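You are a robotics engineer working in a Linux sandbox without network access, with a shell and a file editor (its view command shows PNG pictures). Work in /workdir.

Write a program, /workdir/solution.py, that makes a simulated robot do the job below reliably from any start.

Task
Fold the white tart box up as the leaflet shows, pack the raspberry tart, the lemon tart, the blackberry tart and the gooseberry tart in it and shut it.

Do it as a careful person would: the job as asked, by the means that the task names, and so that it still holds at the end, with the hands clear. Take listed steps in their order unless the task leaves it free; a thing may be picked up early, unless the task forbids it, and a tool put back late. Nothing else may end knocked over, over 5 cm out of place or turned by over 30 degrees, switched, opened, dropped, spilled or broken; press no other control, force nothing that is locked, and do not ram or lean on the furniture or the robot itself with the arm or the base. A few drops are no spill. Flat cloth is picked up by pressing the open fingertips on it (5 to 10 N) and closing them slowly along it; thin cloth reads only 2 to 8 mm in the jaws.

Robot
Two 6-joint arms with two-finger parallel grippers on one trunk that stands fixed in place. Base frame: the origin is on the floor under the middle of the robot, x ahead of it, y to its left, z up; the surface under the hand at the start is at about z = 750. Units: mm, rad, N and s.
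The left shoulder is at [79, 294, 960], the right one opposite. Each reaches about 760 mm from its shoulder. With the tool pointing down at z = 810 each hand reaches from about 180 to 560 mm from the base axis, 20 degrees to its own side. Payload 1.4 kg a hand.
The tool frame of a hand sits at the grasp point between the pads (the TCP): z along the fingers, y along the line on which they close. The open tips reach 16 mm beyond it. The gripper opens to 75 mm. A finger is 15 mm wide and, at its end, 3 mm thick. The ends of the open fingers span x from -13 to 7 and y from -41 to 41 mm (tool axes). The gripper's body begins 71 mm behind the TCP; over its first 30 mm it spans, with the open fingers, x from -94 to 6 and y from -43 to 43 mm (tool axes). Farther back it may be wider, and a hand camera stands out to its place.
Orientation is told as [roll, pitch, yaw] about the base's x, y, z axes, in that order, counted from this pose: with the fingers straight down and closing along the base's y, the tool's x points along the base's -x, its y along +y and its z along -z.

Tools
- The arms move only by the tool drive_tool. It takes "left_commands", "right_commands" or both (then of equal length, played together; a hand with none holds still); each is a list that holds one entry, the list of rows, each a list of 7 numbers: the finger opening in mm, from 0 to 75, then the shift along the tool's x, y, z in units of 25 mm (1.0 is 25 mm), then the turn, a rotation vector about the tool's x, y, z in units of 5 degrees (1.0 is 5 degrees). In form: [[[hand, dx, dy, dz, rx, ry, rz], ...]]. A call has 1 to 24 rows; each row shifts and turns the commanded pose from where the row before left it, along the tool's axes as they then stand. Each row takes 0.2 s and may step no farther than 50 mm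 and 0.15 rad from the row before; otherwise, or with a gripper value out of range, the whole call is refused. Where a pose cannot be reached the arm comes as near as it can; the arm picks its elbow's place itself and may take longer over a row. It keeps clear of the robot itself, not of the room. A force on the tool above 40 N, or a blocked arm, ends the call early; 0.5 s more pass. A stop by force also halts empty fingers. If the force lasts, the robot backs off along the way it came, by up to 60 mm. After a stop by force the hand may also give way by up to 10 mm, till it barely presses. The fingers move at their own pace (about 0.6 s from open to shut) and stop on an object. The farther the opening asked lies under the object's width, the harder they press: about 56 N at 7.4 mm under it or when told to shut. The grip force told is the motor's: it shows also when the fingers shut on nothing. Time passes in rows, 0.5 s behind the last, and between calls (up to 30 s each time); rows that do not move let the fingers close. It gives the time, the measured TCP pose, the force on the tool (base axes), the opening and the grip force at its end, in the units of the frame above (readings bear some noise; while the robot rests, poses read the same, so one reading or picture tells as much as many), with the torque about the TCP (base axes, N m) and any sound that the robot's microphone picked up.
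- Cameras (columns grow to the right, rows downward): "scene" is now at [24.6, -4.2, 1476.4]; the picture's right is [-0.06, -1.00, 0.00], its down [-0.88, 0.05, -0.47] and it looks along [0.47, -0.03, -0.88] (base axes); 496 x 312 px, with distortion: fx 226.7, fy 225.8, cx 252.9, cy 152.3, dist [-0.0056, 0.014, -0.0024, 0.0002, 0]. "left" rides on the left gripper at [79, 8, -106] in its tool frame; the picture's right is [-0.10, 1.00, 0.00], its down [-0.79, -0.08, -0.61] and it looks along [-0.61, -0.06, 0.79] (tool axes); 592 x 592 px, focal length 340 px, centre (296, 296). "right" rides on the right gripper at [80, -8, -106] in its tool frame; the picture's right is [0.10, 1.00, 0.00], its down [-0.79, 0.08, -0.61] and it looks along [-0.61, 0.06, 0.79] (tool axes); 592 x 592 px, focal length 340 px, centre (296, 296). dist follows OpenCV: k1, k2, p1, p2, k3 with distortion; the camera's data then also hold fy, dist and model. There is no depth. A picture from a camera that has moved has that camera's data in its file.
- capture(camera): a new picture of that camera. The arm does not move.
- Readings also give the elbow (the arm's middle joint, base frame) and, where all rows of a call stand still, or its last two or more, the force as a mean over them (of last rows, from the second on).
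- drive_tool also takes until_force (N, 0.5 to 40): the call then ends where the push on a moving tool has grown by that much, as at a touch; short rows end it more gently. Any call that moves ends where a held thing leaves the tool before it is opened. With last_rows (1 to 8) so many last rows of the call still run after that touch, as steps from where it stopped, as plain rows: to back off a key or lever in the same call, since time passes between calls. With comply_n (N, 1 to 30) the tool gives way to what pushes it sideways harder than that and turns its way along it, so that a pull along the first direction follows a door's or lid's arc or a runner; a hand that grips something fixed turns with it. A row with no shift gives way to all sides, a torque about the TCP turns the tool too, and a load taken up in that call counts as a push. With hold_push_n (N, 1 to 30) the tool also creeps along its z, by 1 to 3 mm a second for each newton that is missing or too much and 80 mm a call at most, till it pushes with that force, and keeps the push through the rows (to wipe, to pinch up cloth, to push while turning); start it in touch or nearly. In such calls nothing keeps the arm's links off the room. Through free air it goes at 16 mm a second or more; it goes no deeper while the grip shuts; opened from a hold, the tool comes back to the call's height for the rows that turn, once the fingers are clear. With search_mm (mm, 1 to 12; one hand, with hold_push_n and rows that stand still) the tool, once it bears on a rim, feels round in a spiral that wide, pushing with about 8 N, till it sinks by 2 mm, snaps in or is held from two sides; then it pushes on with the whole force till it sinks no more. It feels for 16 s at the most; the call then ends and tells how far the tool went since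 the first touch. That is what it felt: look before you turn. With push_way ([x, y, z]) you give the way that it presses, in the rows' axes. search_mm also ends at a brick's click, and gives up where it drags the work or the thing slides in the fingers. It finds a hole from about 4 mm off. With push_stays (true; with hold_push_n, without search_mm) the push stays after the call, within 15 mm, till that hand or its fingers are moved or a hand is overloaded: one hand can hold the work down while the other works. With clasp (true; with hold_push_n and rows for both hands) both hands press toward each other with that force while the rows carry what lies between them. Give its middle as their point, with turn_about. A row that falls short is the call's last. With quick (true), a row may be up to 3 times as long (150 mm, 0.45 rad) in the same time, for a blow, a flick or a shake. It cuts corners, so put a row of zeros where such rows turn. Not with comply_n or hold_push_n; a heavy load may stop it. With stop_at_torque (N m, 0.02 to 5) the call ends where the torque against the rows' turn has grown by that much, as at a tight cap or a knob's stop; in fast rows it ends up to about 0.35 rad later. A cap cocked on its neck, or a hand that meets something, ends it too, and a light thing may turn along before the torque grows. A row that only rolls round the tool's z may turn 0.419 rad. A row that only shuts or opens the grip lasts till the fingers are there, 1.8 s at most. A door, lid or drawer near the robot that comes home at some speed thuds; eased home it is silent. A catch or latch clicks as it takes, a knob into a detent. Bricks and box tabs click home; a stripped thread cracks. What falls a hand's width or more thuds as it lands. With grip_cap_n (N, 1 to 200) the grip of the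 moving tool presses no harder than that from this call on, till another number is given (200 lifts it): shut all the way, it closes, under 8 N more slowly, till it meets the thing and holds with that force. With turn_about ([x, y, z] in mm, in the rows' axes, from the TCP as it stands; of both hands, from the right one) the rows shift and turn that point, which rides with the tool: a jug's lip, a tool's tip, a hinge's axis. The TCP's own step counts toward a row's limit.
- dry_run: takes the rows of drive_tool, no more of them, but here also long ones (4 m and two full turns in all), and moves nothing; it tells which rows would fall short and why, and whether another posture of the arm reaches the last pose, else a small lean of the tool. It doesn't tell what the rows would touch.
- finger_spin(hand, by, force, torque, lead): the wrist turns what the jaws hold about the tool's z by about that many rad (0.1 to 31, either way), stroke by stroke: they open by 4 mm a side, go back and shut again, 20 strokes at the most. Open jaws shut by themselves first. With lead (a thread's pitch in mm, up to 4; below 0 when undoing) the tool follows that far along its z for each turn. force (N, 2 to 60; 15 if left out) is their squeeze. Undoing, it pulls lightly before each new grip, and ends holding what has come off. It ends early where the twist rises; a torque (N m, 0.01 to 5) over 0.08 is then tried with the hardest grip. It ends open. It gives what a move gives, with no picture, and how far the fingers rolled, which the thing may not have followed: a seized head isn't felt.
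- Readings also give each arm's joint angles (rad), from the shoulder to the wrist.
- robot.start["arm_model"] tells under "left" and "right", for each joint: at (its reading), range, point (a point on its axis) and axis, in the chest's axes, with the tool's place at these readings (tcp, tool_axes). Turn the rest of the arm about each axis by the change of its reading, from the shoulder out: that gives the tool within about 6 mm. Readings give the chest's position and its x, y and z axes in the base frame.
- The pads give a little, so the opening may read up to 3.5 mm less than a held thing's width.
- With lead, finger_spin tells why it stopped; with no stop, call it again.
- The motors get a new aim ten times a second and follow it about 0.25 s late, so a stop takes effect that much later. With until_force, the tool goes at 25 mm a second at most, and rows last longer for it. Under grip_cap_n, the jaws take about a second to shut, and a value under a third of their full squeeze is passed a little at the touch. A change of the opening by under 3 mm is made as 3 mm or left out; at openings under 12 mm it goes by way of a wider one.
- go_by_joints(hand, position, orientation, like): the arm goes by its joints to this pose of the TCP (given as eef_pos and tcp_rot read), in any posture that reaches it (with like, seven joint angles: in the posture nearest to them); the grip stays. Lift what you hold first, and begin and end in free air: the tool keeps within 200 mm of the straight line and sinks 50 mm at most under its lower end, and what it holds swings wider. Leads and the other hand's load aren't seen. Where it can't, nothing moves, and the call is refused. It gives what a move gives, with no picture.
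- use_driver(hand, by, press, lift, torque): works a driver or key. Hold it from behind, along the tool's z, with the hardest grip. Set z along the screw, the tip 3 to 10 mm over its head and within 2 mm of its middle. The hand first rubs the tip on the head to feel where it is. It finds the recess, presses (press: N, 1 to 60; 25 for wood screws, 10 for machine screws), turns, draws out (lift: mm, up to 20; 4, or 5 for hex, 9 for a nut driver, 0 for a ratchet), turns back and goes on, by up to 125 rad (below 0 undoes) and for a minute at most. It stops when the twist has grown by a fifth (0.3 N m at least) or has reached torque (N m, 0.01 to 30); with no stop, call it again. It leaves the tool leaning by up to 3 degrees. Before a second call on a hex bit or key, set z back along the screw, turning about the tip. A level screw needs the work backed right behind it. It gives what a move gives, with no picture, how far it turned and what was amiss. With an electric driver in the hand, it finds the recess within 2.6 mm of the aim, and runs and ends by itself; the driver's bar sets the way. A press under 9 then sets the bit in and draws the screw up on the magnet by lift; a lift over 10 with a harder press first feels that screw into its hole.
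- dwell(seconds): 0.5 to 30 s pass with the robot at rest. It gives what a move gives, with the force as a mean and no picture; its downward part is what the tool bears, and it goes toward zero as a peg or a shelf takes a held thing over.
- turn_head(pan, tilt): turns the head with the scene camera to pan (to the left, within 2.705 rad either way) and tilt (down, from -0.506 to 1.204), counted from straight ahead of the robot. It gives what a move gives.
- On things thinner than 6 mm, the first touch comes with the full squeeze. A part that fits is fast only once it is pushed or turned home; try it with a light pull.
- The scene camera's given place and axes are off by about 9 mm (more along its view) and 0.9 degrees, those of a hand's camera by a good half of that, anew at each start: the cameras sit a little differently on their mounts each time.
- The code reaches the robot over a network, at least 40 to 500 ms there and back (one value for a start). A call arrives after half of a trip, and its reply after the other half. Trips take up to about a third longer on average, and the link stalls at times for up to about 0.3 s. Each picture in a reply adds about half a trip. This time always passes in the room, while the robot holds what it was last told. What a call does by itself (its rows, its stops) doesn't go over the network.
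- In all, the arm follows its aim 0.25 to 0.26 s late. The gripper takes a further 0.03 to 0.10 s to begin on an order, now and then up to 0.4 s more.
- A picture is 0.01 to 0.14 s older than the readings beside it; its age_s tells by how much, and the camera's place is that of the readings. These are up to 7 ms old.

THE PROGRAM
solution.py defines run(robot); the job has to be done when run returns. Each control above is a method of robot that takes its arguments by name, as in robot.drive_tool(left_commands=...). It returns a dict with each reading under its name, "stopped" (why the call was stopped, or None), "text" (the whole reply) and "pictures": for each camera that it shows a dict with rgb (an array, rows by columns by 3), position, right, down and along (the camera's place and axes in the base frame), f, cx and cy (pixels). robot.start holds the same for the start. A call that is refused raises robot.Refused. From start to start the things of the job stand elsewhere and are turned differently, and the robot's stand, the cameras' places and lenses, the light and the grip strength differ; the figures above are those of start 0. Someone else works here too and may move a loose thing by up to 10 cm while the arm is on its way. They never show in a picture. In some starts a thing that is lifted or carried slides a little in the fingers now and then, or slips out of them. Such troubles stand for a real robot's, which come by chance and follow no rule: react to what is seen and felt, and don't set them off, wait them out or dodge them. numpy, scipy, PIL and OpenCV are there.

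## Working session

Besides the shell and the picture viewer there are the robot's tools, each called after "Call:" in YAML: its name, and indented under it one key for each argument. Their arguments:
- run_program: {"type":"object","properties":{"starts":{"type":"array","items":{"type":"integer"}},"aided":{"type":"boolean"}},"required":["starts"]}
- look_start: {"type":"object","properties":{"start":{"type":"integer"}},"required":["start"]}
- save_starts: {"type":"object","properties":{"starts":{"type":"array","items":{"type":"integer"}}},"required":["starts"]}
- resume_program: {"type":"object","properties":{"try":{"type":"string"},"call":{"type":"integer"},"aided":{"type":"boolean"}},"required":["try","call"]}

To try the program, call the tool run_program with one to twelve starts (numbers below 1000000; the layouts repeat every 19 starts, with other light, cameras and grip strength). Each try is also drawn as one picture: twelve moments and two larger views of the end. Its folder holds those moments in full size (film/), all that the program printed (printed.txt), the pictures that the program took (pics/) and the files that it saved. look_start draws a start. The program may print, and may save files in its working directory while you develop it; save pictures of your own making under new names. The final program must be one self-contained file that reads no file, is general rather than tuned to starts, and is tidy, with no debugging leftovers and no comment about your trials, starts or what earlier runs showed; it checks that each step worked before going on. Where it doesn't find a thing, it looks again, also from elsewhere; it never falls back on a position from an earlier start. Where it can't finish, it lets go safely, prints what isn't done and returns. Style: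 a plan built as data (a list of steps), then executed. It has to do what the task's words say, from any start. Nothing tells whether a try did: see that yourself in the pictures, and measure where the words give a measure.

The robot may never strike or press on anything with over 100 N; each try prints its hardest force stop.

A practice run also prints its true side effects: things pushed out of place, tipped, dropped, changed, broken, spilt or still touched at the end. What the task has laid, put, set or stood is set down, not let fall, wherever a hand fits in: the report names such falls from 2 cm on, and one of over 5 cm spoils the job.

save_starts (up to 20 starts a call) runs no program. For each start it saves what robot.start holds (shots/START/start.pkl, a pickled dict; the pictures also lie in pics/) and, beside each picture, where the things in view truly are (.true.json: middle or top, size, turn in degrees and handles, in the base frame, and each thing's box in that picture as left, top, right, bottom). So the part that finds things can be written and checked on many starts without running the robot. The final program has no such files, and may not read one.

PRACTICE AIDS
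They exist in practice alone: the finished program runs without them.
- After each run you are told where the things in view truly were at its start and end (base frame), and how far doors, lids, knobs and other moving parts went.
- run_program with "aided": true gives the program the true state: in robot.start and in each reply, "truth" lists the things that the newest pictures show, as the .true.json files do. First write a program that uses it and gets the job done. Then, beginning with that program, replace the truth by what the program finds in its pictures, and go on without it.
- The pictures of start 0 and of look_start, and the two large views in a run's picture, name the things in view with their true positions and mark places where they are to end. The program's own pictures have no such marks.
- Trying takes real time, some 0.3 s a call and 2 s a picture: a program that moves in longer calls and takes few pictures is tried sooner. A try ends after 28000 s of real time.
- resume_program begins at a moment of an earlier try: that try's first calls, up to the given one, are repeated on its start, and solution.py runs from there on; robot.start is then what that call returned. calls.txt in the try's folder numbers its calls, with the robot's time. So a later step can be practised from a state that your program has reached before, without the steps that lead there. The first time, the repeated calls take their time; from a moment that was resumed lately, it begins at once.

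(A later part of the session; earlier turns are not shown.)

```bash
cd /workdir && ls && wc -l fin/*
```

```text
C
L
N
S
ar.py
b.py
core.py
crease.py
crease_old.py
crop.py
devf.py
dry
dry.py
e1.py
e2.py
e3.py
e4.py
ed.py
errfit.py
ev.py
exp.py
exp_law.py
fake.py
fin
fin_087
fin_091
fin_094
fin_102
fin_106
fin_107
fin_110
fin_111
fin_113
fitall.py
fits.pkl
hem.py
jq.py
k2.py
k3.py
k4.py
k5.py
k6.py
k7.py
k8.py
k9.py
kfit.py
l2
last.py
lay.py
ld.py
lg
lib0.py
lib1.py
m1.py
m2.py
m3.py
m4.py
m5.py
m6.py
m7.py
maps.py
mk.sh
mkx.py
mont.py
old_vision.py
ov.py
pics
pv.py
q.py
rm.py
runs
s1.py
s10.py
s2.py
s3.py
s4.py
s5.py
s6.py
s7.py
s8.py
s9.py
shots
sim.py
smoke.py
solution.py
src
start0
t1.py
t10.py
t2.py
t3.py
t4.py
t5.py
t6.py
t7.py
t8.py
t9.py
t_a.py
t_body.py
t_body2.py
t_body3.py
t_gap.py
t_pin.py
t_room.py
t_see.py
t_sheet.py
t_tint.py
t_tint2.py
t_tint3.py
tartpics.py
tints.pkl
tq.py
tt.py
tt2.py
tt3.py
tt4.py
tt5.py
tt6.py
tt7.py
tt8.py
u1.py
v
vis.py
vt.py
w1.py
w2.py
w3.py
x
   243 fin/1_chain.py
   137 fin/2_card.py
   329 fin/3_vision.py
   138 fin/4_room.py
   126 fin/5_arm.py
   309 fin/6_rig.py
   218 fin/7_holds.py
   842 fin/8_steps.py
    78 fin/9_plan.py
  2420 total
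```

View /workdir/v/a.png

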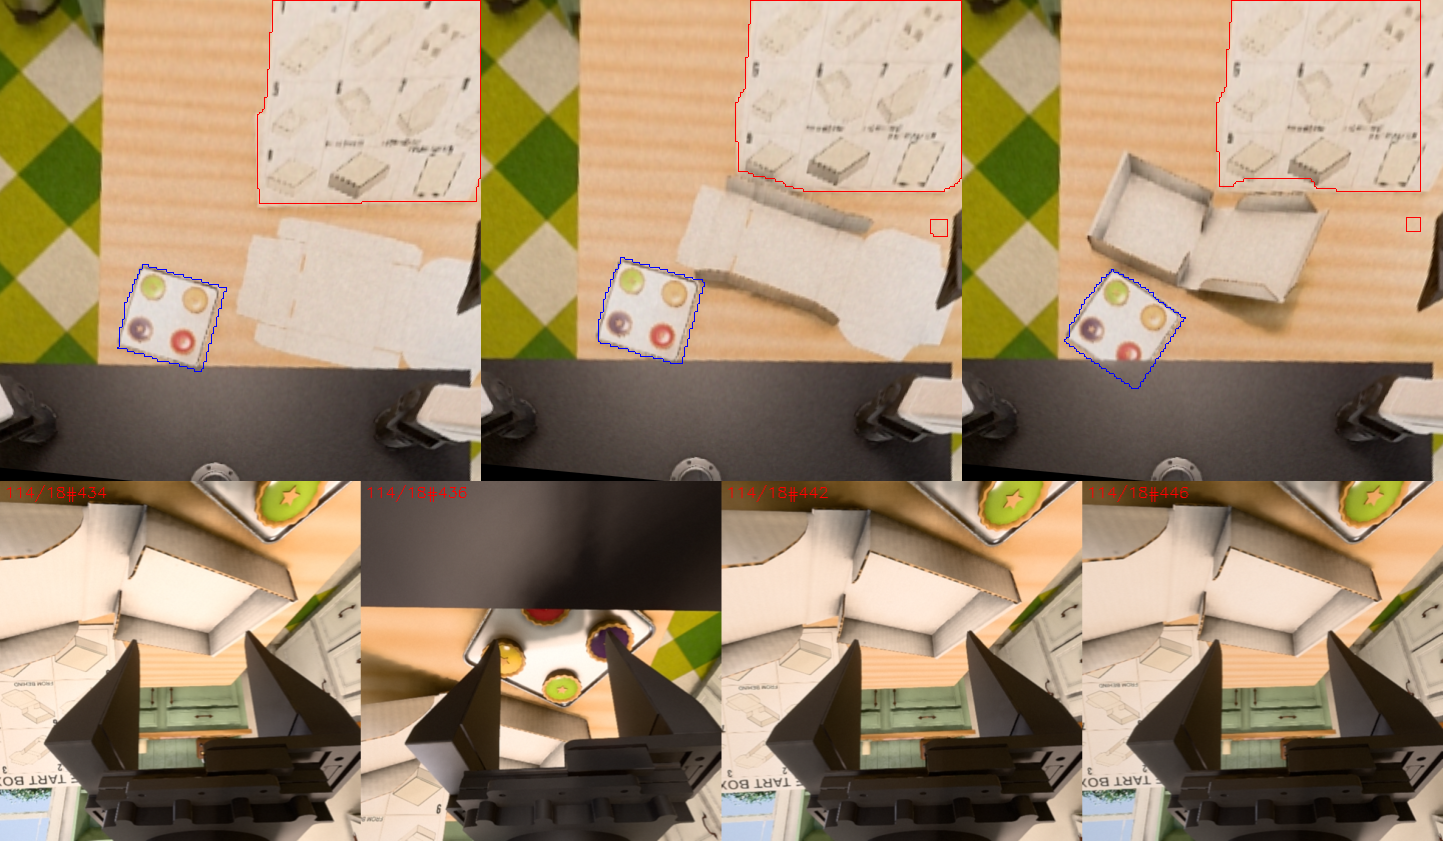

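```bash
cd /workdir && cat fin/4_room.py fin/5_arm.py
```

```text
TART_RADIUS, RIM, SHEET = 26.5, 21.5, 85.0  # A tart's radius and top, and half of the baking sheet's side.


def plan_grid(centre, reach, step, height):
    """A square of level points; the first index goes along x."""
    span = spread_of(reach, step)
    x, y = np.meshgrid(centre[0] + span, centre[1] + span, indexing="ij")
    return np.dstack([x, y, np.full(x.shape, float(height))])


def opened(mask, size):
    return binary_opening(mask, np.ones((size, size), bool))


def best_run(votes, inside):
    """The ends of that stretch round an index whose votes sum highest."""
    total = np.r_[0, np.cumsum(votes)]
    return total[:inside].argmin(), inside + total[inside:].argmax()


def peak(scores):
    return np.unravel_index(scores.argmax(), scores.shape)


def lay_out(view, points):
    """A picture's logarithm at level points, and its edges as complex numbers that turn twice as fast as they do."""
    columns, rows = np.moveaxis(view.project(points).astype(np.float32), -1, 0)
    image = cv2.GaussianBlur(np.log(cv2.remap(view.rgb, columns, rows, cv2.INTER_LINEAR) + np.float32(25)), (0, 0), 0.7)
    slopes = np.gradient(image, axis=0) + 1j * np.gradient(image, axis=1)
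    return image, (slopes ** 2).sum(2) / ((np.abs(slopes) ** 2).sum(2) + 0.004) * view.shows(points)


def match(edges, pattern):
    """How well the edges round each point follow a pattern, up to 1."""
    pattern = pattern / abs(pattern).sum()
    return cv2.filter2D(edges.real, -1, pattern.real) + cv2.filter2D(edges.imag, -1, pattern.imag)


class Room:
    """A map of the table top and of what stands on it besides the box."""

    STEP = 5.0
    GROUND = plan_grid((400, -100), 750, STEP, TABLE)

    def __init__(self, view, box, shape):
        pixels, seen = view.project(self.GROUND), view.shows(self.GROUND, border=8)
        card = self.card = view.at(binary_dilation(view.silhouette(box, shape), np.ones((7, 7), bool)), pixels)
        green, blue = np.moveaxis(view.at(view.tint, pixels) - view.wood, -1, 0)
        contrast = view.white - view.wood
        plain = (np.abs(green - blue * contrast[0] / contrast[1]) < 0.1) & (blue > -0.45) & ~view.at(view.dark, pixels)
        wood = opened(seen & plain & (cv2.medianBlur(blue, 5) < 0.42 * contrast[1]), 4)
        votes = np.select([~seen | card, wood, plain], [0.05, 1.0, -0.25], -1.0)
        row, column = self.cells(box.origin)
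        right, left = best_run(votes[row - 20:row + 60].sum(0), column)
        front = best_run(votes[:, right:left].sum(1), row)[0]
        table = np.zeros(wood.shape, bool)
        table[front:, right:left] = True
        self.depth = (distance_transform_edt(table) - distance_transform_edt(~table)) * self.STEP
        self.things = opened(seen & ~wood & ~card & (self.depth > 15), 6)
        self.bare, self.obstacles = table & ~self.things & (self.GROUND[..., 0] < 800), []

    def find_sheet(self, view, last):
        """The place of the square baking sheet near its last one, by the edges of its rim."""
        points, offsets = plan_grid(last.origin, 250, 2.0, TABLE + 8), plan_grid((0, 0), 124, 2.0, 0) @ [1, 1j, 0]
        edges, best, top = lay_out(view, points)[1] * (~self.card & (self.depth > 8))[self.cells(points)], last, 0.33
        for yaw in range(0, 90, 2):
            turned = offsets * np.exp(-1j * np.radians(yaw))
            x, y = abs(turned.real), abs(turned.imag)
            rim = np.clip(1 - abs(np.maximum(x, y) - SHEET + 2) / 4, 0, 1) * np.sign(x - y)
            scores = match(edges, rim * np.exp(2j * np.radians(yaw))) * (np.linalg.norm(points - last.origin, axis=-1) < 130)
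            if scores.max() > top:
                best, top = Frame(*points[peak(scores)][:2], yaw), scores.max()
        return best

    def sort_things(self, sheet, tarts):
        """Takes the baking sheet, the tarts and what lies about them as low, and all else as tall."""
        low = np.abs(sheet.local(self.GROUND)[..., :2]).max(-1) < SHEET + 3
        for tart in tarts:
            low |= np.linalg.norm(self.GROUND[..., :2] - tart[:2], axis=-1) < TART_RADIUS + 3
        low |= self.things & (distance_transform_edt(~low) * self.STEP < 60)
        self.bare &= ~low
        self.obstacles = [(distance_transform_edt(~part) * self.STEP, TABLE + height)
                          for part, height in ((low, 25), (self.things & ~low, 280)) if part.any()]

    def cells(self, points):
        cells = (points[..., :2] - self.GROUND[0, 0, :2]) / self.STEP + 0.5
        return tuple(np.moveaxis(np.clip(cells, 0, len(self.GROUND) - 1).astype(int), -1, 0))

    def is_wood(self, points):
        return self.bare[self.cells(points)]

    def gap(self, balls):
        """How far balls are from the things on the table."""
        gaps, cells = np.full(balls.shape[:-1], 200.0), self.cells(balls)
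        for chart, top in self.obstacles:
            gaps = np.minimum(gaps, np.hypot(chart[cells], np.maximum(balls[..., 2] - top, 0)) - balls[..., 3])
        return gaps.min(-1)


# Each filling's green and blue against red, counted from the white card's, and its darkness; how far they may vary.
FILLINGS = {"raspberry": ((-0.9, -1.0, 0), (0.17, 0.15, 0.15)), "lemon": ((-0.16, -0.8, -0.05), (0.055, 0.3, 0.15)),
            "blackberry": ((-0.47, -0.28, 0.45), (0.14, 0.14, 0.2)), "gooseberry": ((0.06, -0.85, 0.05), (0.055, 0.25, 0.2))}
Disc = namedtuple("Disc", "roundness middle tint")


def find_discs(view, centre, reach, height, least):
    """Things of a tart's size at this height that are at least so round, by the edges of their filling and rim."""
    points, offsets = plan_grid(centre, reach + 40, 1.0, height), plan_grid((0, 0), 28, 1.0, 0) @ [1, 1j, 0]
    (image, edges), seen = lay_out(view, points), view.shows(points)
    rings = np.interp(abs(offsets), (18.5, 20.7, 22.5, 24, 26, 28), (0, 1, 0, 0, 0.7, 0))
    roundness = match(edges, rings * np.exp(2j * np.angle(offsets)))
    roundness *= seen & (np.linalg.norm(points[..., :2] - centre[:2], axis=-1) < reach)
    light, discs = image.max(2), []
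    while len(discs) < 20 and roundness.max() > least:
        middle = points[peak(roundness)]
        radius = np.linalg.norm(points - middle, axis=-1)
        filling, ground = seen & (radius < 16), (29 < radius) & (radius < 38)
        tint = np.maximum(view.at(view.tint, view.project(points[filling])) - view.white, -1.1).mean(0)
        darkness = np.clip(1.2 * (np.median(light[ground]) - light[filling].mean()), -0.1, 0.6)
        discs.append(Disc(roundness.max(), middle, np.r_[tint, darkness]))
        roundness[radius < 45] = 0
    return discs


def likeness(disc, name):
    """How much a spot looks like this tart, whose colour may be faded by glare; above zero it may be it."""
    tint, spread = np.array(FILLINGS[name])
    shares = np.linspace(0.3, 1, 8)
    misses = np.linalg.norm((disc.tint - tint * np.c_[shares, shares, np.sqrt(shares)]) / spread, axis=1) + 1.5 * (1 - shares)
    return min(disc.roundness, 0.42) - 0.1 - 0.06 * misses.min()


def name_tarts(discs, last):
    """Shares the tarts' names out among the spots by their colour and by where they were last; gives their middles."""
    worths = np.zeros((len(FILLINGS), len(discs) + len(FILLINGS)))
    for (i, name), (k, disc) in product(enumerate(FILLINGS), enumerate(discs)):
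        worths[i, k] = likeness(disc, name) - np.interp(np.linalg.norm((disc.middle - last[name])[:2]), (65, 130, 220), (0, 0.13, 0.35))
    return {name: discs[k].middle for name, k in zip(FILLINGS, linear_sum_assignment(-worths)[1]) if k < len(discs)}
# ---------------------------------------------------------------- the arms


class Arm:
    """One arm: its command, and the errors between what its motors read and where it truly is."""

    # Joint offsets, sag of three joints per N m, turn and shift of the camera on its mount.
    PRIOR = np.r_[np.zeros(6), 0.0012, 0.0016, 0.0065, np.zeros(6)]
    SPREAD = np.r_[np.full(6, 0.035), 0.0007, 0.0007, 0.002, np.full(3, 0.007), np.full(3, 4.0)]
    TIP_CORNER = np.array([5.9, 1.7, 15.7])

    def __init__(self, start, hand):
        self.hand, self.chain, self.errors = hand, Chain(start, hand), self.PRIOR.copy()
        (position, rotation), (eye, axes) = read_pose(start, hand), View(start["pictures"][hand]).pose
        self.mount = rotation.T @ (eye - position), rotation.T @ axes
        self.sightings, self.tips = [], None
        self.offset, self.cap, self.holding = np.zeros(3), 200, False
        self.take_over(start, start[hand + "_width"])

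    def take_over(self, reply, width):
        """Goes on from where the hand is."""
        self.q = self.sent = self.joints(reply)
        self.lead, self.trim, self.goal = np.zeros(6), np.zeros(3), self.pose_at(self.q, width)

    def joints(self, reply):
        q = np.array(reply[self.hand + "_joint angles"])[Chain.JOINTS]
        exact = self.chain.inverse(*read_pose(reply, self.hand), q)
        return q if exact is None else exact

    def bend(self, weight, errors):
        return errors[:6] + np.r_[0, errors[6:9], 0, 0] * weight

    def true_pose(self, q):
        return self.chain.forward(q + self.bend(self.chain.weight(q), self.errors))[:2]

    def pose_at(self, q, width):
        position, rotation = self.true_pose(q)
        return Pose(WORLD.local(position + rotation @ TIP), rotation, width)

    def camera_on(self, position, rotation, errors):
        return position + rotation @ (self.mount[0] + errors[12:]), rotation @ self.mount[1] @ turn(errors[9:12])

    def solve(self, pose, q=None):
        """The motor angles (near q) that truly put the finger tips at this pose, or None."""
        position = WORLD.world(pose.tip) - pose.rotation @ TIP
        first = self.chain.postures(position, pose.rotation) if q is None else q + self.errors[:6]
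        true = self.chain.inverse(position, pose.rotation, first)
        return None if true is None else true - self.bend(self.chain.weight(true - self.errors[:6]), self.errors)

    def balls(self, q, width):
        """The hand, wrist and forearm (the last seven) as balls in the base frame, for one posture or many."""
        position, rotation, points, _ = self.chain.forward(q + self.errors[:6])
        hand = hand_balls(width)
        shares = np.linspace(0, 1, 7)[:, None]
        centres = np.concatenate([hand[:, :3] @ np.swapaxes(rotation, -1, -2) + position[..., None, :],
                                  points[..., 4:5, :], points[..., 3:5, :].mean(-2, keepdims=True),
                                  points[..., 2:3, :] * shares + points[..., 3:4, :] * (1 - shares)], -2)
        radii = np.broadcast_to(np.r_[hand[:, 3], np.full(9, 42.0)][:, None], centres.shape[:-1] + (1,))
        return np.concatenate([centres, radii], -1)

    def cover(self, q, width):
        """Balls that cover all of the arm in a picture."""
        points = self.chain.forward(q + self.errors[:6])[2]
        links = np.r_[np.linspace(points[1], points[2], 8), np.linspace(points[2], points[3], 10)]
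        return np.r_[self.balls(q, width) + [0, 0, 0, 9], np.c_[links, np.r_[np.full(8, 70), np.linspace(75, 52, 10)]]]

    def rows_for(self, poses):
        """For each pose of the base frame the row of drive_tool and the arm's state after it."""
        q, lead, sent, rows = self.q, self.lead, self.sent, []
        for pose in poses:
            before, q = q, self.solve(pose.but(shift=self.trim), q)
            if q is None:
                raise Trouble(f"the {self.hand} hand cannot reach far enough")
            lead = np.clip(lead + 2 * (q - before), -Chain.FRICTION, Chain.FRICTION)
            command = q + lead + self.chain.effort(q, pose.push) * (Chain.GIVE + Chain.HIDDEN_GIVE)
            command = np.clip(command, self.chain.limits[:, 0] + 0.035, self.chain.limits[:, 1] - 0.035)
            step = self.chain.step(sent, command)
            count = int(max(np.linalg.norm(step[:3]) / 46, np.linalg.norm(step[3:]) / 0.143)) + 1
            for part in np.linspace(sent, command, count + 1)[1:]:
                row = np.r_[np.clip(pose.width, 0, 75), self.chain.step(sent, part) / np.repeat([25, np.radians(5)], 3)]
                rows.append((row.tolist(), (q, lead, part, pose)))
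                sent = part
        return rows

    def add_sighting(self, q, fit):
        covariance = fit.covariance[3:, 3:] + np.diag(np.repeat([0.003, 0.8], 3) ** 2)
        whiten = np.linalg.inv(np.linalg.cholesky(covariance))
        self.sightings.append((q, self.chain.weight(q), fit.box, *fit.pose, whiten))

    def misfits(self, errors, box):
        """All sightings of the flat blank and of the finger tips against the model, in standard deviations."""
        parts = [(errors - self.PRIOR) / self.SPREAD]
        for q, weight, seen, eye, axes, whiten in self.sightings:
            position, rotation = self.camera_on(*self.chain.forward(q + self.bend(weight, errors))[:2], errors)
            rotation = seen.rotation @ box.rotation.T @ rotation
            parts.append(whiten @ np.r_[rotvec(rotation @ axes.T), seen.world(box.local(position)) - eye])
        if self.tips:
            lens, pixels, width = self.tips
            corners = np.array([(self.TIP_CORNER + EY * width / 2) * [1, side, 1] for side in (-1, 1)])
            parts.append((project(corners, self.camera_on(np.zeros(3), np.eye(3), errors), *lens) - pixels).ravel())
        return np.concatenate(parts)


def fit_errors(arms, guess):
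    """Fits both arms' errors and the blank's place to all sightings; gives that place."""
    spread = np.array([10.0, 10.0, 1.7])

    def misfits(x):
        parts = [arm.misfits(errors, Frame(*x[30:])) for arm, errors in zip(arms, x[:30].reshape(2, -1))]
        return np.concatenate(parts + [(x[30:] - guess.values) / spread])

    first = np.concatenate([arm.errors for arm in arms] + [guess.values])
    scale = np.r_[Arm.SPREAD, Arm.SPREAD, spread]
    x = least_squares(misfits, first, x_scale=scale, loss="soft_l1", f_scale=2.0, max_nfev=20).x
    for arm, errors in zip(arms, x[:30].reshape(2, -1)):
        arm.errors = errors
        arm.goal = arm.pose_at(arm.q, arm.goal.width)
    return Frame(*x[30:])


def body_gap(balls):
    """How far balls are from the robot's platform and from the arms' feet."""
    x, y, z, radius = np.moveaxis(balls, -1, 0)
    platform = np.hypot(np.maximum(x - 146, 0), np.maximum(z - 835, 0))
    foot = np.hypot(np.maximum(np.hypot(x - 60, np.abs(y) - 300) - 40, 0), np.maximum(z - 990, 0))
    return (np.minimum(platform, foot) - radius).min(-1)
```

```bash
cd /workdir && cat fin/6_rig.py
```

```text
# ---------------------------------------------------------------- moving and looking

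# One way to do something: the hand, what speaks against it, its poses in the box frame, and the details.
Option = namedtuple("Option", "hand cost poses detail", defaults=[None])
BULK = np.array([(79, 0, -112, 21), (-78, -28, -80, 17), (-78, 28, -80, 17), (-10, -28, -80, 17), (-10, 28, -80, 17),
                 (-44, 0, -112, 31), (-44, 0, -166, 42), (-3, -10, -54, 10), (-3, 10, -54, 10), (-84, -10, -60, 11),
                 (-84, 10, -60, 11), (1, -3, 12, 5), (1, 3, 12, 5)], float)
PARKED = {hand: Pose((230, y, 180), attitude(0), 75) for hand, y in zip(HANDS, (400, -400))}
WAYS_OUT = (0, 40), (40, 0), (0, 90), (50, 50), (90, 0), (90, 60), (140, 0), (140, 80)
AT_EASE, SAFE_GAP, BODY_MARGIN = 20.0, 35.0, 34.0


def fill(start, path, speed, spin):
    """The path with so many more poses that no row is longer than speed (mm) or spin (degrees)."""
    poses = []
    for pose in path:
        push = np.linalg.norm(pose.push - start.push)
        length = max((np.linalg.norm(pose.tip - start.tip) + push) / speed, push / 4,
                     np.degrees(np.linalg.norm(rotvec(start.rotation.T @ pose.rotation))) / spin)
        count = max(1, int(np.ceil(length - 1e-3)))
        poses += [start.toward(pose, (i + 1) / count) for i in range(count)]
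        start = pose
    return poses


def joint_path(postures):
    def count(a, b):
        return int(np.abs((b - a) * [1, 1, 1, 0.55, 0.55, 0.5]).max() / 0.06) + 2

    return np.concatenate([np.linspace(a, b, count(a, b))[1:] for a, b in zip(postures, postures[1:])])


class Rig:
    """Moves the hands in the box frame, and keeps track of the box."""

    def __init__(self, robot):
        self.robot, self.reply = robot, robot.start
        self.arms = {hand: Arm(robot.start, hand) for hand in HANDS}
        self.box, self.shape, self.other_shapes, self.room = Frame(400, -100, 0), Shape({}), [], None
        self.eye, self.last_views, self.tints, self.clicks = None, {}, {}, 0
        self.sheet, self.tarts, self.packed, self.attempt = None, {}, {}, 0

    def all_tarts(self):
        """Where the tarts were last seen, in the base frame; the packed ones go with the box."""
        return self.tarts | {name: self.box.world(middle) for name, middle in self.packed.items()}

    def for_arm(self, hand, pose):
        """A pose of the box frame as the arm's model has to take it."""
        return pose.seen_from(WORLD, self.box).but(shift=-self.arms[hand].offset)

    def in_box(self, hand, pose):
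        return pose.but(shift=self.arms[hand].offset).seen_from(self.box, WORLD)

    def goal(self, hand):
        return self.in_box(hand, self.arms[hand].goal)

    def width(self, hand):
        return self.reply[hand + "_width"]

    def joints(self, hand):
        """The joints' angles, less what the hand's push has bent them by."""
        arm = self.arms[hand]
        q = arm.joints(self.reply)
        return q - arm.chain.effort(q, arm.goal.push) * Chain.HIDDEN_GIVE

    def where(self, hand):
        """The pose that the hand has got to."""
        return self.in_box(hand, self.arms[hand].pose_at(self.joints(hand), self.width(hand)))

    def lag(self, hand):
        """How far the finger tips are held back from their goal."""
        return np.linalg.norm(self.where(hand).tip - self.goal(hand).tip)

    def call(self, control, **arguments):
        try:
            self.reply = {**self.reply, **getattr(self.robot, control)(**arguments)}
        except self.robot.Refused as refusal:
            raise Trouble(f"{control} was refused: {refusal}") from refusal
        self.clicks += sum(line.count("click") for line in self.reply["text"].split("\n") if line.startswith("heard"))

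    def pause(self, seconds):
        self.call("dwell", seconds=seconds)

    def go(self, hand, *path, speed=35.0, spin=6.5, rest=0, cap=None):
        """Takes a hand through poses; it rests for so many rows at the end. cap limits the grip from now on."""
        arm = self.arms[hand]
        poses = fill(arm.goal, [self.for_arm(hand, pose) for pose in path], speed, spin)
        rows = arm.rows_for(poses + poses[-1:] * rest)
        while rows:
            extra, arm.cap = ({}, arm.cap) if cap in (None, arm.cap) else ({"grip_cap_n": cap}, cap)
            before = self.reply
            self.call("drive_tool", **{hand + "_commands": [[row for row, _ in rows[:24]]]}, **extra)
            stop = self.reply["stopped"]
            short = re.search(rf"{hand} hand out of reach(?:.*short by ([\d.]+) mm and ([\d.]+) rad)?", self.reply["text"])
            done = int(re.search(r"row (\d+)", stop)[1]) if stop and "row" in stop else min(len(rows), 24)
            (arm.q, arm.lead, arm.sent, arm.goal), rows = rows[done - 1][1], rows[done:]
            if stop:
                self.restore(OTHER[hand], before)
            if stop or short:
                with suppress(Trouble):
                    self.call("go_by_joints", hand=hand, position=list(self.reply[hand + "_eef_pos"]),
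                              orientation=list(self.reply[hand + "_tcp_rot"]), like=list(self.reply[hand + "_joint angles"]))
                arm.take_over(self.reply, arm.goal.width)
                if stop and (arm.holding or "left the tool" not in stop):
                    raise Trouble(stop)
                if short and not (short[1] and float(short[1]) < 4 and float(short[2]) < 0.1):
                    raise Trouble(f"the {hand} arm is in the robot's own way")
                rows = arm.rows_for([state[-1] for _, state in rows] or poses[-1:] * bool(stop))
            if arm.holding and self.width(hand) < 0.8:
                raise Trouble(f"the {hand} hand has lost its hold")

    def restore(self, hand, before):
        """A stop leaves the resting hand slack as well; if it was pressing, it presses again."""
        arm, goal = self.arms[hand], self.goal(hand)
        arm.take_over(before, goal.width)
        if goal.push.any():
            self.go(hand, goal)

    def settle(self, hand, axes=(1, 1, 0), within=1.5):
        """Shifts the command until the tips rest at their goal despite the joints' friction."""
        arm = self.arms[hand]
        for _ in range(2):
            miss = (self.goal(hand).tip - self.where(hand).tip) * axes
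            if np.linalg.norm(miss) > within:
                arm.trim = np.clip(arm.trim + 0.7 * self.box.rotation @ miss, -12, 12)
                self.go(hand, self.goal(hand))

    def gap(self, balls):
        """How far balls of the base frame are from the things and from the card, in any shape that it may have."""
        local = np.concatenate([self.box.local(balls[..., :3]), balls[..., 3:]], -1)
        gaps = np.min([shape.gap(local) for shape in (self.shape, *self.other_shapes)], 0)
        return np.minimum(gaps, self.room.gap(balls)) if self.room else gaps

    def clearance(self, hand, postures, width):
        """The share of a safe distance that the arm keeps on a way; that distance grows from what its ends have."""
        other, balls = self.arms[OTHER[hand]], self.arms[hand].balls(postures, width)
        own = np.minimum(gap_between(balls, other.balls(other.q, other.goal.width)), body_gap(balls[:, :-7]))
        gaps, growth = np.minimum(self.gap(balls), 3.2 * (own - 21)), 6 * np.arange(len(postures))
        safe = np.minimum(np.minimum(gaps[0] + growth, gaps[-1] + growth[::-1]), SAFE_GAP)
        return 1 - ((safe - gaps) / (np.maximum(safe, 0) + 10)).max()

    def travel(self, hand, pose, least=0.15):
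        """Takes a hand through free air, by the shortest of several ways that keeps clear of everything."""
        arm = self.arms[hand]
        last = arm.solve(self.for_arm(hand, pose))
        if last is None:
            raise Trouble(f"the {hand} hand cannot reach far enough")
        if np.abs(last - arm.q).max() > 0.5:
            arm.offset, arm.trim = np.zeros(3), np.zeros(3)

        def exits(end, q):
            raised = [arm.solve(end.back(back).but(shift=EZ * up), q) for back, up in WAYS_OUT]
            return [[q]] + [[q, high] for high in raised if high is not None and arm.chain.room(high) > 0.03]

        ways = []
        for out, home in product(exits(arm.goal, arm.q), exits(self.for_arm(hand, pose), last)):
            middles = (out[-1] + home[-1]) / 2 - np.outer((0.2, 0.45, 0.7), (0, 0.8, 0.3, -1.1, 0, 0))
            ways += [joint_path(out + middle + home[::-1])
                     for middle in [[]] + [[q] for q in middles if arm.chain.room(q) > 0.04]]
        best, widest = None, -np.inf
        for way in sorted(ways, key=len):
            share = self.clearance(hand, np.r_[[arm.q], way], max(arm.goal.width, pose.width))
            best, widest = (way, share) if share > widest + 0.02 else (best, widest)
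            if widest > 0.85:
                break
        self.note_gap(hand, widest)
        if widest < least:
            raise Trouble(f"there is no clear way for the {hand} hand")
        path = [self.in_box(hand, arm.pose_at(q, arm.goal.width if i < 2 else pose.width)) for i, q in enumerate(best)]
        self.go(hand, *path[:-1], pose, speed=42, spin=8)

    def note_gap(self, hand, gap):
        pass

    def is_parked(self, hand):
        return np.linalg.norm(self.arms[hand].goal.tip - PARKED[hand].tip) < 15

    def park(self, *hands):
        for hand in hands:
            if not self.is_parked(hand):
                self.travel(hand, PARKED[hand].seen_from(self.box, WORLD), -np.inf)

    def comfort(self, places, options, margin=15):
        """For each place of the box and each option, the least room (mm, or half degrees) left to the arm."""
        count = max(len(option.poses) for option in options)
        paths = [(option.poses + option.poses[-1:] * count)[:count] for option in options]
        tips = np.array([[pose.tip for pose in path] for path in paths])
        rotations = np.array([[pose.rotation for pose in path] for path in paths])
        bulk = np.tile(BULK, tips.shape[:2] + (1, 1))
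        bulk[..., -6:, 1] += np.multiply.outer([[pose.width for pose in path] for path in paths], [-0.5, 0.5] * 3)
        result = np.empty((len(places), len(options)))
        for hand, arm in self.arms.items():
            own = np.array([option.hand == hand for option in options])
            for i, place in enumerate(places if own.any() else []):
                rotation = place.rotation @ rotations[own]
                position = place.world(tips[own]) - rotation @ TIP
                q = arm.chain.postures(position, rotation) - arm.errors[:6]
                true, read = placed(bulk[own], position, rotation), placed(bulk[own], *arm.chain.forward(q)[:2])
                result[i, own] = np.min([2 * np.degrees(arm.chain.room(q)), self.room.gap(true) - margin,
                                         body_gap(read) - BODY_MARGIN - 3 * self.attempt], (0, 2))
        return result

    def arm_balls(self, option, place=None):
        """The balls of an arm at each pose of an option."""
        arm, poses = self.arms[option.hand], [pose.seen_from(WORLD, place or self.box) for pose in option.poses]
        rotations = np.array([pose.rotation for pose in poses])
        q = arm.chain.postures(WORLD.world([pose.tip for pose in poses]) - rotations @ TIP, rotations)
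        return arm.balls(q - arm.errors[:6], max(pose.width for pose in poses))

    def worth(self, places, options, margin=15):
        """How good the options are at each place. A new attempt weighs them a little differently."""
        whims = [min(self.attempt, 2) * np.sin(99 * self.attempt * (option.poses[0].rotation @ [1, 2, 3]).sum()) ** 2
                 for option in options]
        costs = np.array([option.cost for option in options]) + 2 * np.array(whims)
        return np.minimum(self.comfort(places, options, margin), AT_EASE) - costs

    def view(self, camera):
        """A new picture, with its camera where the calibration has it and the arms masked."""
        self.call("capture", camera=camera)
        view = View(self.reply["pictures"][camera])
        for hand, arm in self.arms.items():
            if hand == camera:
                view.pose = arm.camera_on(*arm.true_pose(self.joints(hand)), arm.errors)
                view.hide(arm.balls(self.joints(hand), self.width(hand))[:22] + [0, 0, 0, 1.5])
                view.hide(np.r_[self.arms[hand].true_pose(self.joints(hand))[0], 0.8 * self.width(hand) * arm.holding][None])
                view.hidden[450:] = True
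                self.last_views[hand] = copy(view)
        if camera == "scene" and self.eye:
            view.pose, view.spread = self.eye, np.repeat([0.004, 1.5], 3)
        for hand in set(HANDS) - {camera}:
            view.hide(self.arms[hand].cover(self.joints(hand), self.width(hand)))
        view.grade(self.room.is_wood if self.room else before_robot, self.tints.get(camera))
        return view

    def sight(self, hand, reach=25, swing=6, unsure=None):
        """Finds the box, and the unsure creases' angles, in a hand's picture; corrects the hand by it."""
        view, arm = self.view(hand), self.arms[hand]
        fit = locate(view, self.box, self.shape, reach, swing, unsure or {})
        tip = WORLD.world(arm.pose_at(self.joints(hand), 0).tip)
        arm.offset = fit.pose[0] + fit.pose[1] @ view.pose[1].T @ (tip - view.pose[0]) - tip
        self.box, self.shape = fit.box, fit.shape

    def glance(self, hand, reach=15, swing=4):
        """A sighting from nearby, where too little may show to trust its angles; gives the shape seen, if any."""
        known = self.shape
        with suppress(Trouble):
            self.sight(hand, reach, swing)
            seen, self.shape = self.shape, known
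            return seen
        return None

    def expect_box(self, hand):
        """The glance before a hand goes in. Only after two failed attempts does it go in without seeing the box."""
        seen = self.glance(hand, 25, 6)
        if not seen and self.attempt < 2:
            raise Trouble("the box is not where it should be")
        return self.shape.but({hinge: seen[hinge] for hinge in HINGES if seen})

    def vantages(self, hand, unsure):
        """Poses from which this hand's camera can measure the unsure creases, each with the doubt that it leaves."""
        target = np.mean([self.shape.point(name, PANELS[name].hinge) for name in unsure] + [np.zeros(3)], 0)
        options, arm, rated = [], self.arms[hand], []
        distances = (310, 400, 470) if self.other_shapes else (310, 400)
        for yaw, (lean, slant), far in product(range(0, 360, 30), ((-10, 40), (5, 22), (10, 35), (30, 20)), distances):
            rotation = attitude(yaw, lean)
            tip = target - rotation @ (far * np.array([-sin(slant), 0, cos(slant)]) + CAMERA)
            options.append(Option(hand, 0, [Pose(tip, rotation, 75)]))
        for option, comfort in zip(options, self.comfort([self.box], options)[0]):
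            if comfort > 8 and self.gap(self.arm_balls(option))[0] > SAFE_GAP + 8:
                view, pose = copy(self.last_views[hand]), option.poses[0].seen_from(WORLD, self.box)
                view.pose = arm.camera_on(WORLD.world(pose.tip) - pose.rotation @ TIP, pose.rotation, arm.errors)
                view.back(self.room.is_wood)
                view.dark = view.hidden
                doubts, length = Fit(view, self.box, self.shape, [30, 30, 8], dict.fromkeys(unsure, 10.0)).foresee()
                cost = doubts[2:].sum() + doubts[:2].sum() / 4 + 1500 / (length + 1)
                rated.append(Option(hand, cost + np.linalg.norm(pose.tip - arm.goal.tip) / 400, option.poses, view))
        return [option._replace(cost=option.cost + ambiguity(option.detail, self.box, self.shape, unsure))
                for option in sorted(rated, key=lambda option: option.cost)[:12]]

    def inspect(self, unsure, reach=45, swing=12):
        """Measures the box's place and creases from a good viewpoint; tries another if that shows too little."""
        options = sorted((option for hand in HANDS for option in self.vantages(hand, unsure)),
                         key=lambda option: option.cost)
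        for hand, _, (pose,), _ in options[:1] + options[3:4]:
            self.park(OTHER[hand])
            with suppress(Trouble):
                self.travel(hand, pose)
                return self.sight(hand, reach, swing, unsure)
        self.survey(unsure)

    def survey(self, unsure=None, reach=140, swing=35):
        """Finds the box and maps the table with the head's camera, with both hands out of the way."""
        self.park(*HANDS)
        view = self.view("scene")
        fit = locate(view, self.box, self.shape, reach, swing, unsure or {})
        self.box, self.room = fit.box, Room(view, fit.box, fit.shape)
        self.shape = self.shape.but({name: fit.shape[name] for name in unsure or ()})
        if self.sheet is not None:
            self.sheet = self.room.find_sheet(view, self.sheet)
            self.sort_things()
        return view

    def sort_things(self):
        self.room.sort_things(self.sheet, [middle for name, middle in self.tarts.items() if name not in self.packed])


def before_robot(points):
    """A part of the room that is likely to be table."""
    return (np.abs(points[..., 0] - 440) < 120) & (np.abs(points[..., 1] + 180) < 280)
```

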